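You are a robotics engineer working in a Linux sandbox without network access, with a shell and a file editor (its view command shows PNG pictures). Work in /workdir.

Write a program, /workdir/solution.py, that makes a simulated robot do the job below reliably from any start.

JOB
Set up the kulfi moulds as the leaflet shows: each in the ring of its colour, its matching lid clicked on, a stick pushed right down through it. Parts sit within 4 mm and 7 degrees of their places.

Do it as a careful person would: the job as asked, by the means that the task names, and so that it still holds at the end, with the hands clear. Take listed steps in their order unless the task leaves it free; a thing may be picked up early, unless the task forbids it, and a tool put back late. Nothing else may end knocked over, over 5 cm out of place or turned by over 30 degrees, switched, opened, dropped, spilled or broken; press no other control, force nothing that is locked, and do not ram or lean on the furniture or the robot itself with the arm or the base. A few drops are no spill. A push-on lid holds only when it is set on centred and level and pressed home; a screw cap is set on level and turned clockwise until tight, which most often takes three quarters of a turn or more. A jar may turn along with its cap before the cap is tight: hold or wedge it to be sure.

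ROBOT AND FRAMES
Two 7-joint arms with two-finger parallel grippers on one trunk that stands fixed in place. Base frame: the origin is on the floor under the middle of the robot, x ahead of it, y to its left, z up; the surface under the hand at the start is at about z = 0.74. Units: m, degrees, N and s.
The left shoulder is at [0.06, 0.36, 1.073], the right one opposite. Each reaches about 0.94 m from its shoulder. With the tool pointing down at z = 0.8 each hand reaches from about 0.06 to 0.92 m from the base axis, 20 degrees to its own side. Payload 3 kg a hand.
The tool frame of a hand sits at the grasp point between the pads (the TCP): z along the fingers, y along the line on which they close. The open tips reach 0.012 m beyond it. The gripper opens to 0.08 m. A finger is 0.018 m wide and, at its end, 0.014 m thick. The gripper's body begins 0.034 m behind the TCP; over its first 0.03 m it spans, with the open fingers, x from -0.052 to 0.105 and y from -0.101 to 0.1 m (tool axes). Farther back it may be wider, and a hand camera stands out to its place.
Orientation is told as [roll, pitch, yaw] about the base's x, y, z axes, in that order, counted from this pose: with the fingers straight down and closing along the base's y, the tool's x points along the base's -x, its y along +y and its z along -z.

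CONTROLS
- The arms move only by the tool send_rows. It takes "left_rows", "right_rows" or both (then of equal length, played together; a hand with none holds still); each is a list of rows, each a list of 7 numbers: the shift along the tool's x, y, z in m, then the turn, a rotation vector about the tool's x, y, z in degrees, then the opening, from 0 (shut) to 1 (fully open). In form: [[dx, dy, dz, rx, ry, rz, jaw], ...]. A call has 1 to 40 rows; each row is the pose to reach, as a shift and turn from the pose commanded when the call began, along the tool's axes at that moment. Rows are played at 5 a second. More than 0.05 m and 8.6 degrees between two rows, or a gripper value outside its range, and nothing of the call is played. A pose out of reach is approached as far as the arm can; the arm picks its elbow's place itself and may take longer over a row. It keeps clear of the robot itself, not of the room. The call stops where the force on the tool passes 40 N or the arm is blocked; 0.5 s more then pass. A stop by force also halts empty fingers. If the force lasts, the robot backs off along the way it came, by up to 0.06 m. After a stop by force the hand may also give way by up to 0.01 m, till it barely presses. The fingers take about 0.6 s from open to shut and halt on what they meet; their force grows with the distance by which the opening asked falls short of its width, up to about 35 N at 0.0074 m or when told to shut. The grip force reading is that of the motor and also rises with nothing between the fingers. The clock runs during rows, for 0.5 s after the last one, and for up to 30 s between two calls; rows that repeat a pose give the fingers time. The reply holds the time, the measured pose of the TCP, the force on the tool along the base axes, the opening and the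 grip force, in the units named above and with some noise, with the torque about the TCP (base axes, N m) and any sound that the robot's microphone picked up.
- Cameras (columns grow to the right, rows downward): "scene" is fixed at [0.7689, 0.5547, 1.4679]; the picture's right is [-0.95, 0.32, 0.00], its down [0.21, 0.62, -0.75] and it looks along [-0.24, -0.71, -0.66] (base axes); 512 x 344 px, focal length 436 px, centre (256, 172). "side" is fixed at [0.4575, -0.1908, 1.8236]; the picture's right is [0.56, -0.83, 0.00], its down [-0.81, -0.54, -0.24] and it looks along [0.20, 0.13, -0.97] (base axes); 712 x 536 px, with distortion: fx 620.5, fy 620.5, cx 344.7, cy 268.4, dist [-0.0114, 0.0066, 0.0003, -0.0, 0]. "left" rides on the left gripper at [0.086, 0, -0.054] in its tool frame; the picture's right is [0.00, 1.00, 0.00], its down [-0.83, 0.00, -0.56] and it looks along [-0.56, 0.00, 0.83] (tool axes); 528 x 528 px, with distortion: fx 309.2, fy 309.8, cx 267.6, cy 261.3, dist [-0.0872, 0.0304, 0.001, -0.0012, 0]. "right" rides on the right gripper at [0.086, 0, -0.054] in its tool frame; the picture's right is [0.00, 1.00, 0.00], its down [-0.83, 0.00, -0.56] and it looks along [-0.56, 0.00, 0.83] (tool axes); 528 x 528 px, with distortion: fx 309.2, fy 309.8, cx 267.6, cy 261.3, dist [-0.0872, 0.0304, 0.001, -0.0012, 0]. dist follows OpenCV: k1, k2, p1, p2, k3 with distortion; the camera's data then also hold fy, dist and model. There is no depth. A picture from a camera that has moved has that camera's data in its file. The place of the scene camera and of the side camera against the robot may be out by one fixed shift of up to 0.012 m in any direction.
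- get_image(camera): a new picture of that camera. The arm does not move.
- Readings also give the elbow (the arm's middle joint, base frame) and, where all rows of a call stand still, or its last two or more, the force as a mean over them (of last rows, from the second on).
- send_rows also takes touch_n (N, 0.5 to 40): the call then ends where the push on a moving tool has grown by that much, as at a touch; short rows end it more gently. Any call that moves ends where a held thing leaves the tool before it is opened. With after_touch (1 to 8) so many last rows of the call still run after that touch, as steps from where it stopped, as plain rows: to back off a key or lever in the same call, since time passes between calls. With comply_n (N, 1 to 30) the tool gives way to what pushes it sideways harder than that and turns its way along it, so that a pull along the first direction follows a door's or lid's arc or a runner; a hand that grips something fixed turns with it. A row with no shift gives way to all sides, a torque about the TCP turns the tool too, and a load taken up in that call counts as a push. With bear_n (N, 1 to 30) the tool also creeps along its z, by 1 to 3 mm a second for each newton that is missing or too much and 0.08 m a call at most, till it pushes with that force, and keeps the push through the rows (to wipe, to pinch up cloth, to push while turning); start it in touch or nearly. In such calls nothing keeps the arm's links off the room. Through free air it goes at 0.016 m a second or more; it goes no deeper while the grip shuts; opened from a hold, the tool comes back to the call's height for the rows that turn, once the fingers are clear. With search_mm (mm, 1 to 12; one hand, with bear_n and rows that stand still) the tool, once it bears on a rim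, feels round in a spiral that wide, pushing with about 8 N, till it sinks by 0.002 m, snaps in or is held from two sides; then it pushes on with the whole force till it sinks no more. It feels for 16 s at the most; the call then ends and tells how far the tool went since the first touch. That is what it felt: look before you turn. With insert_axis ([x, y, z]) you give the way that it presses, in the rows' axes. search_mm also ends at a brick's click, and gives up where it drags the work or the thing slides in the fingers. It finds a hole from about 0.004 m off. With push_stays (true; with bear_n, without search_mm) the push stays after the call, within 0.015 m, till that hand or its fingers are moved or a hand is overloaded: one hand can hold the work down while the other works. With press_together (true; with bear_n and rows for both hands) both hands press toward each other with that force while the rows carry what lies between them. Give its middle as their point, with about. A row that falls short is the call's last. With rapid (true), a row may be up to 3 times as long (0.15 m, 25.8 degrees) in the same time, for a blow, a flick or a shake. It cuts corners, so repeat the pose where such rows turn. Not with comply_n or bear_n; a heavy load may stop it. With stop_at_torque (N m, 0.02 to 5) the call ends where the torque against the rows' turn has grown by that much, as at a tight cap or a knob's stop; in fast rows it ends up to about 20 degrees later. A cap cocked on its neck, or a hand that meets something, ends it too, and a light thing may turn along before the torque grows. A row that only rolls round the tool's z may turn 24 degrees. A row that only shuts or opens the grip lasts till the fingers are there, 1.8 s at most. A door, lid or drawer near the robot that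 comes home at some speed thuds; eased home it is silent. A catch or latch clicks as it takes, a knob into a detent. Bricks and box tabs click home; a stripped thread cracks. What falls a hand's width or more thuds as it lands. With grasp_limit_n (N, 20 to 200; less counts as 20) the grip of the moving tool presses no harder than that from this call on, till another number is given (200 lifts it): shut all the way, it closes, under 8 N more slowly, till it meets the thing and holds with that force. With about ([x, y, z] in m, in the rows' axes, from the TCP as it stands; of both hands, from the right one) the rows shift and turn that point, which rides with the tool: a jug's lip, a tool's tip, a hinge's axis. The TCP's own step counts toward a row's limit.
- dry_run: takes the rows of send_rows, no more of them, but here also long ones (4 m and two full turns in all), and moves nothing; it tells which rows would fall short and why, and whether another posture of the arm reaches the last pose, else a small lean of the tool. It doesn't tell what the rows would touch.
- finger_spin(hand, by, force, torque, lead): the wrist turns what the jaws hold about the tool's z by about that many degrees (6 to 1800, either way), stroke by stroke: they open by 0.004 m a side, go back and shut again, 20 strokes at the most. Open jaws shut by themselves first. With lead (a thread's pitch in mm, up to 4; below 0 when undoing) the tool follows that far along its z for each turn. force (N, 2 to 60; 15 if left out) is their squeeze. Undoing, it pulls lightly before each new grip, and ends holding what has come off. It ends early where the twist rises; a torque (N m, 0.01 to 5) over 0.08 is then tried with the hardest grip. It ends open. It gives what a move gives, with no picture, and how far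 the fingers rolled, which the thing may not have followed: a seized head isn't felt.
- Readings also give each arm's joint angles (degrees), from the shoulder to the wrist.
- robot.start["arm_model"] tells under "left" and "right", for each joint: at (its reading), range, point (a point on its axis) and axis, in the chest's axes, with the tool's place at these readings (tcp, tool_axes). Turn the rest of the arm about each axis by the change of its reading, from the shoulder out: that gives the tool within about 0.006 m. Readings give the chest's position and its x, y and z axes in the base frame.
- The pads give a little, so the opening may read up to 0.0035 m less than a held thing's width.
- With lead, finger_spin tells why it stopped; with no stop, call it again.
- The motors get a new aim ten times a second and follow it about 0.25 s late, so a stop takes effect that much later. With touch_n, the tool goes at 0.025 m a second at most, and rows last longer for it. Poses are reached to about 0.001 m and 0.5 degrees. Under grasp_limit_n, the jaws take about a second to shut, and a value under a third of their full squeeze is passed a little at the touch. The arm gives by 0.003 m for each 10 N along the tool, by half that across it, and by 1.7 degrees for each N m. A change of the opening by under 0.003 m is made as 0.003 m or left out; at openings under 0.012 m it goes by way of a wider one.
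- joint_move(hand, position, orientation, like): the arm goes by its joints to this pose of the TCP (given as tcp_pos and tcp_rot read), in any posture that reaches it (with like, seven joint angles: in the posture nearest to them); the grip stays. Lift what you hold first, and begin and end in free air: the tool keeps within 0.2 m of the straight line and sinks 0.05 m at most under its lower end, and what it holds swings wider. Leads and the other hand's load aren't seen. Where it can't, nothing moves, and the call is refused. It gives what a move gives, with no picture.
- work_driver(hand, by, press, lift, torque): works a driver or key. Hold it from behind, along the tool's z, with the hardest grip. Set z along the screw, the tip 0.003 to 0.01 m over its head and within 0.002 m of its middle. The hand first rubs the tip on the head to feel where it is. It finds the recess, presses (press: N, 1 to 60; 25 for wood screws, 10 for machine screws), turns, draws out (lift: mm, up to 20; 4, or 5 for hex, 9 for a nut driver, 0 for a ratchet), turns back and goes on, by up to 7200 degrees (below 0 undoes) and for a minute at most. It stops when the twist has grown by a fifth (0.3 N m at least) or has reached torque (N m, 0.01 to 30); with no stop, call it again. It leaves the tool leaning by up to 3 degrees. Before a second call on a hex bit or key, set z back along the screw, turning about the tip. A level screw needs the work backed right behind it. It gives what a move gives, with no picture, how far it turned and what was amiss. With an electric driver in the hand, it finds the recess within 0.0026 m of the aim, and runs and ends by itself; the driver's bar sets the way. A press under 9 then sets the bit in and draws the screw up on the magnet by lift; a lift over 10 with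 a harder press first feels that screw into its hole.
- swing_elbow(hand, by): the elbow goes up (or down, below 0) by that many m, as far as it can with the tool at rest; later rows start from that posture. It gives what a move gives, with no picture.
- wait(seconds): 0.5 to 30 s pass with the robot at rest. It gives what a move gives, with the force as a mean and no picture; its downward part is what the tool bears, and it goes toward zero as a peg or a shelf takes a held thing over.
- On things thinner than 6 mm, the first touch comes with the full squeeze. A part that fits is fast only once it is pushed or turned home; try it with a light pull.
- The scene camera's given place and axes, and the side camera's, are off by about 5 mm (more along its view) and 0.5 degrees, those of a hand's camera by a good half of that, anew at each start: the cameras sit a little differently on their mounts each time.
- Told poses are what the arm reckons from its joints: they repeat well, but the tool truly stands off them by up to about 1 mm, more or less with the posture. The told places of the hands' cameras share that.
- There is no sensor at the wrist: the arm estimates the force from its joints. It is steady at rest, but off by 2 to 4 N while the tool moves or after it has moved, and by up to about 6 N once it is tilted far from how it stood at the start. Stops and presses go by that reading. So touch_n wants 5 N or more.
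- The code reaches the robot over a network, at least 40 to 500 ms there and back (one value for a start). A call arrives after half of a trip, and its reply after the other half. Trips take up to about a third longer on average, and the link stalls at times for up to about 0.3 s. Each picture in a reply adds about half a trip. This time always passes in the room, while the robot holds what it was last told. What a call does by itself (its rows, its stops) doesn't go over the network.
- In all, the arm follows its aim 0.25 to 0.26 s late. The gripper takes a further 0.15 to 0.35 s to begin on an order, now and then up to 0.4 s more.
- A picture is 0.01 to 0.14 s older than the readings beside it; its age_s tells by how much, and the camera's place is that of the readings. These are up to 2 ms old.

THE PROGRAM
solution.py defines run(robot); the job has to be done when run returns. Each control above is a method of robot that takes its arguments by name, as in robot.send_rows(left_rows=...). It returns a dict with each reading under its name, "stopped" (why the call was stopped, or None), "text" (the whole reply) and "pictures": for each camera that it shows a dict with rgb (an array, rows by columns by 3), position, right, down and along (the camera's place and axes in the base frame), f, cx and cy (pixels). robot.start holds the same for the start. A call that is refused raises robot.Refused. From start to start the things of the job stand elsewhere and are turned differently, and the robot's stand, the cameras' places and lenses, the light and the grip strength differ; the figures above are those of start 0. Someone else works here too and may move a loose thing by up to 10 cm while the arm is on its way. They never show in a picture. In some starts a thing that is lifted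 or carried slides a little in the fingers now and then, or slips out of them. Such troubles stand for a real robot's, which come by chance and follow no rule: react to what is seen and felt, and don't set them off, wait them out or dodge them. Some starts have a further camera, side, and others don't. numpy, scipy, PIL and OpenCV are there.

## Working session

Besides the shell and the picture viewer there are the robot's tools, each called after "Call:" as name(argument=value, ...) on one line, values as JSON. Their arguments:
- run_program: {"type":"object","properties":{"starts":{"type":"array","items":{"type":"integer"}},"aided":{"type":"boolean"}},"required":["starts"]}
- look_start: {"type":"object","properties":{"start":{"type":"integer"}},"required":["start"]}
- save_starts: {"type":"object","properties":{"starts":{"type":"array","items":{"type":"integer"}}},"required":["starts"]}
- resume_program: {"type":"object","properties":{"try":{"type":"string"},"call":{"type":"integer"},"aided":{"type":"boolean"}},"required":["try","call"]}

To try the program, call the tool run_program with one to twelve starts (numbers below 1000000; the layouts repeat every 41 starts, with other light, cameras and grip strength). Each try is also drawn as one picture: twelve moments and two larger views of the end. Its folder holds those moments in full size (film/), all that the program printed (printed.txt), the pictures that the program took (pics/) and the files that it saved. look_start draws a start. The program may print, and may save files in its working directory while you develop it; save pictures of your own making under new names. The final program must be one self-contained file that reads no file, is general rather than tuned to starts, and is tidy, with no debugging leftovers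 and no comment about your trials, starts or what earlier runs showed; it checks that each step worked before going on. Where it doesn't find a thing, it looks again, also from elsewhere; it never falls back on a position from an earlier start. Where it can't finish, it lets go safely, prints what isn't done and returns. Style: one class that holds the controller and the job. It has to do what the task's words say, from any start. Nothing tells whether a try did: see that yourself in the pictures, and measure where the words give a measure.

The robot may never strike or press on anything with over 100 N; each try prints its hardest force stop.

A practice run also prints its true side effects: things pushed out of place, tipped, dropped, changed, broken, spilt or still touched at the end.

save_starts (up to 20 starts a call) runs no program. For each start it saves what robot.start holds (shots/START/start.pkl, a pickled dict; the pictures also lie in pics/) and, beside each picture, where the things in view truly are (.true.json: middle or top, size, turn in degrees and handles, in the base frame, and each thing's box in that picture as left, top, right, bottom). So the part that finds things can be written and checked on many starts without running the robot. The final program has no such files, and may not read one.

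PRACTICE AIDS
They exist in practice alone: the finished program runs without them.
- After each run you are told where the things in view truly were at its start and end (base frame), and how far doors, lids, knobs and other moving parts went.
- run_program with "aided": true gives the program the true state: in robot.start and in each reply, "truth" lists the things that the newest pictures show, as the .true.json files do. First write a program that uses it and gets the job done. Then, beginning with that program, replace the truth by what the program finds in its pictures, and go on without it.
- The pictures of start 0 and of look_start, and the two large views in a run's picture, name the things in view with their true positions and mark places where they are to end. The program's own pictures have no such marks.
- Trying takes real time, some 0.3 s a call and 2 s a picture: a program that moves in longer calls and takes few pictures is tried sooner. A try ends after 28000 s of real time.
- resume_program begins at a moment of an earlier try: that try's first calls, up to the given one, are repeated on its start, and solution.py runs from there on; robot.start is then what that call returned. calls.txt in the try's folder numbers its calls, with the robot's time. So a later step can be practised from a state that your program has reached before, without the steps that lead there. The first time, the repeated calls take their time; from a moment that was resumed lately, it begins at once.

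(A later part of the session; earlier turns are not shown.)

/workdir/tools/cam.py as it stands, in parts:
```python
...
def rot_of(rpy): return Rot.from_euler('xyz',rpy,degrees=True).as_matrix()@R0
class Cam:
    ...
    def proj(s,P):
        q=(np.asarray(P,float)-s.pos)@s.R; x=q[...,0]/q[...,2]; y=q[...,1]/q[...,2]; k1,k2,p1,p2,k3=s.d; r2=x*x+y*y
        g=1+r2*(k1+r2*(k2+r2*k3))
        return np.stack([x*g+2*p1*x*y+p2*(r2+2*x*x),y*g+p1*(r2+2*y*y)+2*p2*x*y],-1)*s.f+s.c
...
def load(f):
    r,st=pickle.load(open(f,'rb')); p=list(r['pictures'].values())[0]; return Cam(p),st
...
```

```bash
cd /workdir; cut -c1-420 runs/005_start0/printed.txt
```

```text
lid [0.7011, -0.1588, 0.8482] [-1.7, 0.4, 12.6] None
lid [0.7013, -0.159, 0.8479] [-2.9, -0.2, 16.1] None
lid [0.7011, -0.1591, 0.8469] [-3.0, -0.9, 17.2] None
   extra ['heard: snap'] ['stopped', 'text', 'time_s', "right joints allow a turn about the tool's z of", 'chest position', 'chest axes', 'heard', 'truth', 'pictures']
lid [0.7013, -0.159, 0.8468] [-5.2, -0.8, 20.8] None
lid [0.7016, -0.1589, 0.8468] [-6.1, -1.1, 22.6] None
lid [0.7015, -0.1588, 0.8467] [-5.5, -1.8, 25.9] None
lid [0.7017, -0.1586, 0.8467] [-6.0, -2.1, 27.6] None
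lid [0.7019, -0.1584, 0.8464] [-6.6, -2.1, 29.1] None
lid [0.7019, -0.1583, 0.8458] [-6.7, -1.0, 30.9] None
lid [0.702, -0.1582, 0.8457] [-8.1, -1.5, 34.5] None
    yellow mould [0.701, -0.158, 0.792] 1 [0.754, 0.83]
    yellow mould lid [0.702, -0.158, 0.833] 1 [0.82, 0.846]
up [0.702, -0.1582, 0.8458] [-6.1, -0.7, 29.1] None
up [0.7019, -0.1582, 0.8458] [-3.9, 0.1, 23.4] None
up [0.7018, -0.1583, 0.8459] [-1.7, 0.9, 17.6] None
up [0.7013, -0.1589, 0.8461] [-0.7, 1.1, 12.4] None
up [0.7011, -0.159, 0.8462] [-0.5, 1.0, 6.8] None
up [0.7, -0.1592, 0.8462] [-0.4, 0.7, 3.1] None
up [0.6999, -0.1594, 0.8482] [0.1, 0.5, 0.8] None
up [0.6998, -0.1597, 0.8512] [-0.9, -0.4, -0.4] None
up [0.6998, -0.1593, 0.8539] [-0.3, 0.2, -0.5] None
up [0.6999, -0.1594, 0.8572] [-1.0, 1.3, -0.1] None
up [0.6997, -0.1596, 0.86] [-1.4, 1.7, 0.5] None
    yellow mould [0.699, -0.159, 0.806] 1 [0.768, 0.844]
    yellow mould lid [0.7, -0.159, 0.847] 1 [0.834, 0.86]
{'stopped': None, 'text': 'every row is in reach', 'every row is in reach': '', 'truth': [{'name': 'red mould', 'centre': [0.843, 0.001, 0.786], 'size': [0.044, 0.044, 0.075], 'yaw': 79.0, 'tilt': 0, 'foot_top_z': [0.749, 0.824]}, {'name': 'bamboo stick', 'centre': [0.816, -0.06, 0.811], 'size': [0.005, 0.005, 0.125], 'yaw': -90.0, 'tilt': 0, 'foot_top_z': [0.749, 0.874]}, {'name': 'yellow mould', 'centre': [0.699, -
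{'stopped': None, 'text': 'right hand would fall short: row 1 (row 1: the arm is stretched; short by 0.249 m and 0.0 degrees; no clear posture reaches the last pose from here)', 'right hand would fall short': 'row 1 (row 1: the arm is stretched; short by 0.249 m and 0.0 degrees; no clear posture reaches the last pose from here)', 'truth': [{'name': 'red mould', 'centre': [0.843, 0.001, 0.786], 'size': [0.044, 0.044, 
{'stopped': None, 'text': 'right hand would fall short: row 2, 3 (row 2: the arm is stretched; short by 0.049 m and 0.0 degrees; no clear posture reaches the last pose from here)', 'right hand would fall short': 'row 2, 3 (row 2: the arm is stretched; short by 0.049 m and 0.0 degrees; no clear posture reaches the last pose from here)', 'truth': [{'name': 'red mould', 'centre': [0.843, 0.001, 0.786], 'size': [0.044, 0
```

```bash
cd /workdir; cat > tools/m3.py <<'E'
import sys,glob; sys.path.insert(0,'tools')
from cam import *
import colorsys
from collections import defaultdict
for f in sorted(glob.glob('runs/004_start0/shot*'))[:12]:
    c,st=load(f); p=np.array(st['right_tcp_pos']); R=rot_of(st['right_tcp_rot'])
    print(np.round(R.T@(c.pos-p)*1000,2), np.round(Rot.from_matrix(R.T@c.R).as_rotvec(degrees=True),2))
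H=defaultdict(list); W=[]; M=[]
for s in range(40):
    st=pickle.load(open(f'shots/{s}/start.pkl','rb'))
    T=json.load(open(f'shots/{s}/pics/000_scene.true.json'))['things']
    sk=np.mean([t['centre'] for t in T if 'stick' in t['name']],0)
    for h in ('left','right'):
        c=Cam(st['pictures'][h]); im=cv2.GaussianBlur(c.rgb.astype(np.float32),(0,0),0.8)
        p=np.array(st[h+'_tcp_pos']); R=rot_of(st[h+'_tcp_rot']); M.append(np.r_[R.T@(c.pos-p)*1000,np.degrees(np.arctan2(*(R.T@c.R[:,2])[[0,2]])),c.f[0],c.rgb.shape[:2]])
        hsv=cv2.cvtColor(im/255,cv2.COLOR_RGB2HSV)
        w=(hsv[...,0]>18)&(hsv[...,0]<40)&(hsv[...,1]>0.3)&(hsv[...,1]<0.66)
        wood=np.median(im[w]/im[w][:,1:2],0); W.append(wood)
        im2=im*np.array([1.29,1,0.665])/wood; hsv=cv2.cvtColor((im2/255).astype(np.float32),cv2.COLOR_RGB2HSV)
        hsv[...,0]=(hsv[...,0]+60)%360-60
        def add(name,P):
            uv=c.proj(np.array(P)).reshape(-1,2); ok=(uv[:,0]>3)&(uv[:,0]<524)&(uv[:,1]>3)&(uv[:,1]<345)
            if ok.sum()<len(uv)*0.7: return
            H[name].append(hsv[uv[ok,1].round().astype(int),uv[ok,0].round().astype(int)])
        a=np.linspace(0,6.28,20)
        for t in T:
            if 'lid' in t['name']: add(t['name'],np.array(t['centre'])+np.c_[0.016*np.cos(a),0.016*np.sin(a),0*a])
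            elif 'mould' in t['name'] and h=='left': add(t['name'],np.array(t['centre'])+np.c_[0.008*np.cos(a*5),0.008*np.sin(a*5),(a-2.5)*0.009])
        for n,(i,j) in dict(green=(1,-1),yellow=(1,0),red=(1,1),purple=(-1,-1),pink=(-1,0),blue=(-1,1)).items():
            if h=='right': add(n+' ring',np.array([sk[0]-0.15+0.034*i,sk[1]+0.068*j,0.798])+np.c_[0.026*np.cos(a),0.026*np.sin(a),0*a])
        H['wood'].append(hsv[w][::50]); H['counter'].append(hsv[:40].reshape(-1,3)[::50]) if p[0]<0.53 else 0
print(np.percentile(W,[0,10,50,90,100],axis=0)); print(np.round(np.percentile(M,[0,10,50,90,100],axis=0),1))
for k,v in sorted(H.items()):
    v=np.vstack(v); print(k.ljust(18),len(v),np.round(np.percentile(v,[2,10,50,90,98],axis=0).T.astype(float),2).tolist())
E
python3 tools/m3.py
```

```text
[ 86.1    0.56 -53.9 ] [-26.89 -26.75  87.03]
[ 86.3    0.25 -54.1 ] [-26.84 -26.82  86.97]
[ 86.3    0.35 -54.1 ] [-26.85 -26.82  86.97]
[ 86.4    0.25 -54.  ] [-26.83 -26.8   86.99]
[ 86.22  -0.16 -54.5 ] [-26.83 -26.81  87.  ]
[ 86.01   0.33 -54.4 ] [-26.82 -26.78  86.98]
[ 86.15   0.33 -54.1 ] [-26.81 -26.78  87.01]
[ 85.9    0.14 -54.3 ] [-26.79 -26.79  87.03]
[ 85.99   0.34 -53.95] [-26.87 -26.85  87.01]
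[ 85.9    0.44 -54.2 ] [-26.79 -26.78  87.03]
[ 85.73   0.29 -54.4 ] [-26.85 -26.76  86.95]
[ 86.01   0.3  -54.4 ] [-26.84 -26.78  87.05]
[[1.14690936 1.         0.64412022]
 [1.19446086 1.         0.66905697]
 [1.26005536 1.         0.70180985]
 [1.30416692 1.         0.7288314 ]
 [1.34914207 1.         0.75757402]]
[[ 8.540e+01 -8.000e-01 -5.470e+01 -3.440e+01  3.092e+02  5.280e+02
   5.280e+02]
 [ 8.580e+01 -5.000e-01 -5.460e+01 -3.430e+01  3.092e+02  5.280e+02
   5.280e+02]
 [ 8.630e+01 -0.000e+00 -5.420e+01 -3.420e+01  3.092e+02  5.280e+02
   5.280e+02]
 [ 8.670e+01  5.000e-01 -5.390e+01 -3.420e+01  3.092e+02  5.280e+02
   5.280e+02]
 [ 8.740e+01  8.000e-01 -5.350e+01 -3.410e+01  3.092e+02  5.280e+02
   5.280e+02]]
blue mould         408 [[22.44, 216.11, 219.67, 232.78, 262.9], [0.08, 0.17, 0.48, 0.82, 0.9], [0.04, 0.12, 0.28, 0.41, 0.49]]
blue mould lid     774 [[215.46, 215.95, 216.96, 218.9, 221.51], [0.33, 0.44, 0.55, 0.59, 0.6], [0.34, 0.37, 0.45, 0.58, 0.7]]
blue ring          426 [[17.88, 216.36, 217.9, 221.27, 231.35], [0.04, 0.19, 0.47, 0.52, 0.54], [0.39, 0.42, 0.51, 0.58, 0.66]]
counter            13113 [[44.12, 46.7, 52.9, 63.34, 77.69], [0.08, 0.11, 0.13, 0.16, 0.2], [0.25, 0.31, 0.45, 0.6, 0.67]]
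green mould        774 [[61.3, 74.81, 111.53, 123.63, 128.95], [0.41, 0.44, 0.5, 0.76, 0.85], [0.04, 0.07, 0.27, 0.39, 0.49]]
green mould lid    869 [[99.86, 113.46, 116.83, 119.18, 121.16], [0.37, 0.44, 0.45, 0.47, 0.5], [0.26, 0.31, 0.38, 0.46, 0.55]]
green ring         778 [[67.11, 101.09, 114.06, 117.04, 119.02], [0.2, 0.3, 0.41, 0.43, 0.44], [0.36, 0.39, 0.45, 0.56, 0.67]]
pink mould         800 [[-13.82, -11.08, -5.81, 4.57, 11.97], [0.26, 0.34, 0.49, 0.58, 0.67], [0.05, 0.1, 0.22, 0.58, 0.73]]
pink ring          676 [[-9.73, -8.36, -6.11, -1.1, 10.65], [0.21, 0.26, 0.33, 0.35, 0.36], [0.51, 0.64, 0.75, 0.93, 1.03]]
purple mould       795 [[-57.11, -48.18, 274.71, 288.2, 297.44], [0.29, 0.32, 0.44, 0.74, 0.82], [0.04, 0.07, 0.28, 0.42, 0.49]]
purple ring        796 [[-51.73, 277.46, 281.14, 288.9, 297.11], [0.12, 0.24, 0.37, 0.41, 0.42], [0.36, 0.38, 0.44, 0.55, 0.68]]
red mould          533 [[0.43, 2.26, 6.69, 11.73, 15.62], [0.64, 0.7, 0.76, 0.9, 0.96], [0.09, 0.19, 0.43, 0.59, 0.73]]
red mould lid      794 [[3.11, 3.59, 4.13, 4.72, 5.52], [0.66, 0.7, 0.73, 0.75, 0.76], [0.36, 0.4, 0.5, 0.64, 0.78]]
red ring           548 [[3.64, 4.1, 4.83, 10.73, 25.15], [0.22, 0.4, 0.64, 0.69, 0.7], [0.37, 0.48, 0.59, 0.69, 0.78]]
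wood               78372 [[28.52, 30.78, 32.19, 34.12, 39.48], [0.37, 0.43, 0.48, 0.53, 0.59], [0.29, 0.38, 0.54, 0.7, 0.82]]
yellow mould       798 [[35.08, 37.26, 40.61, 43.5, 45.04], [0.57, 0.69, 0.91, 0.97, 0.99], [0.08, 0.11, 0.25, 0.7, 0.88]]
yellow mould lid   760 [[38.68, 41.55, 42.43, 43.19, 43.49], [0.67, 0.75, 0.78, 0.8, 0.85], [0.45, 0.54, 0.66, 0.76, 0.96]]
yellow ring        737 [[37.26, 41.04, 42.66, 43.5, 44.23], [0.34, 0.52, 0.7, 0.74, 0.75], [0.48, 0.62, 0.73, 0.9, 1.03]]
```

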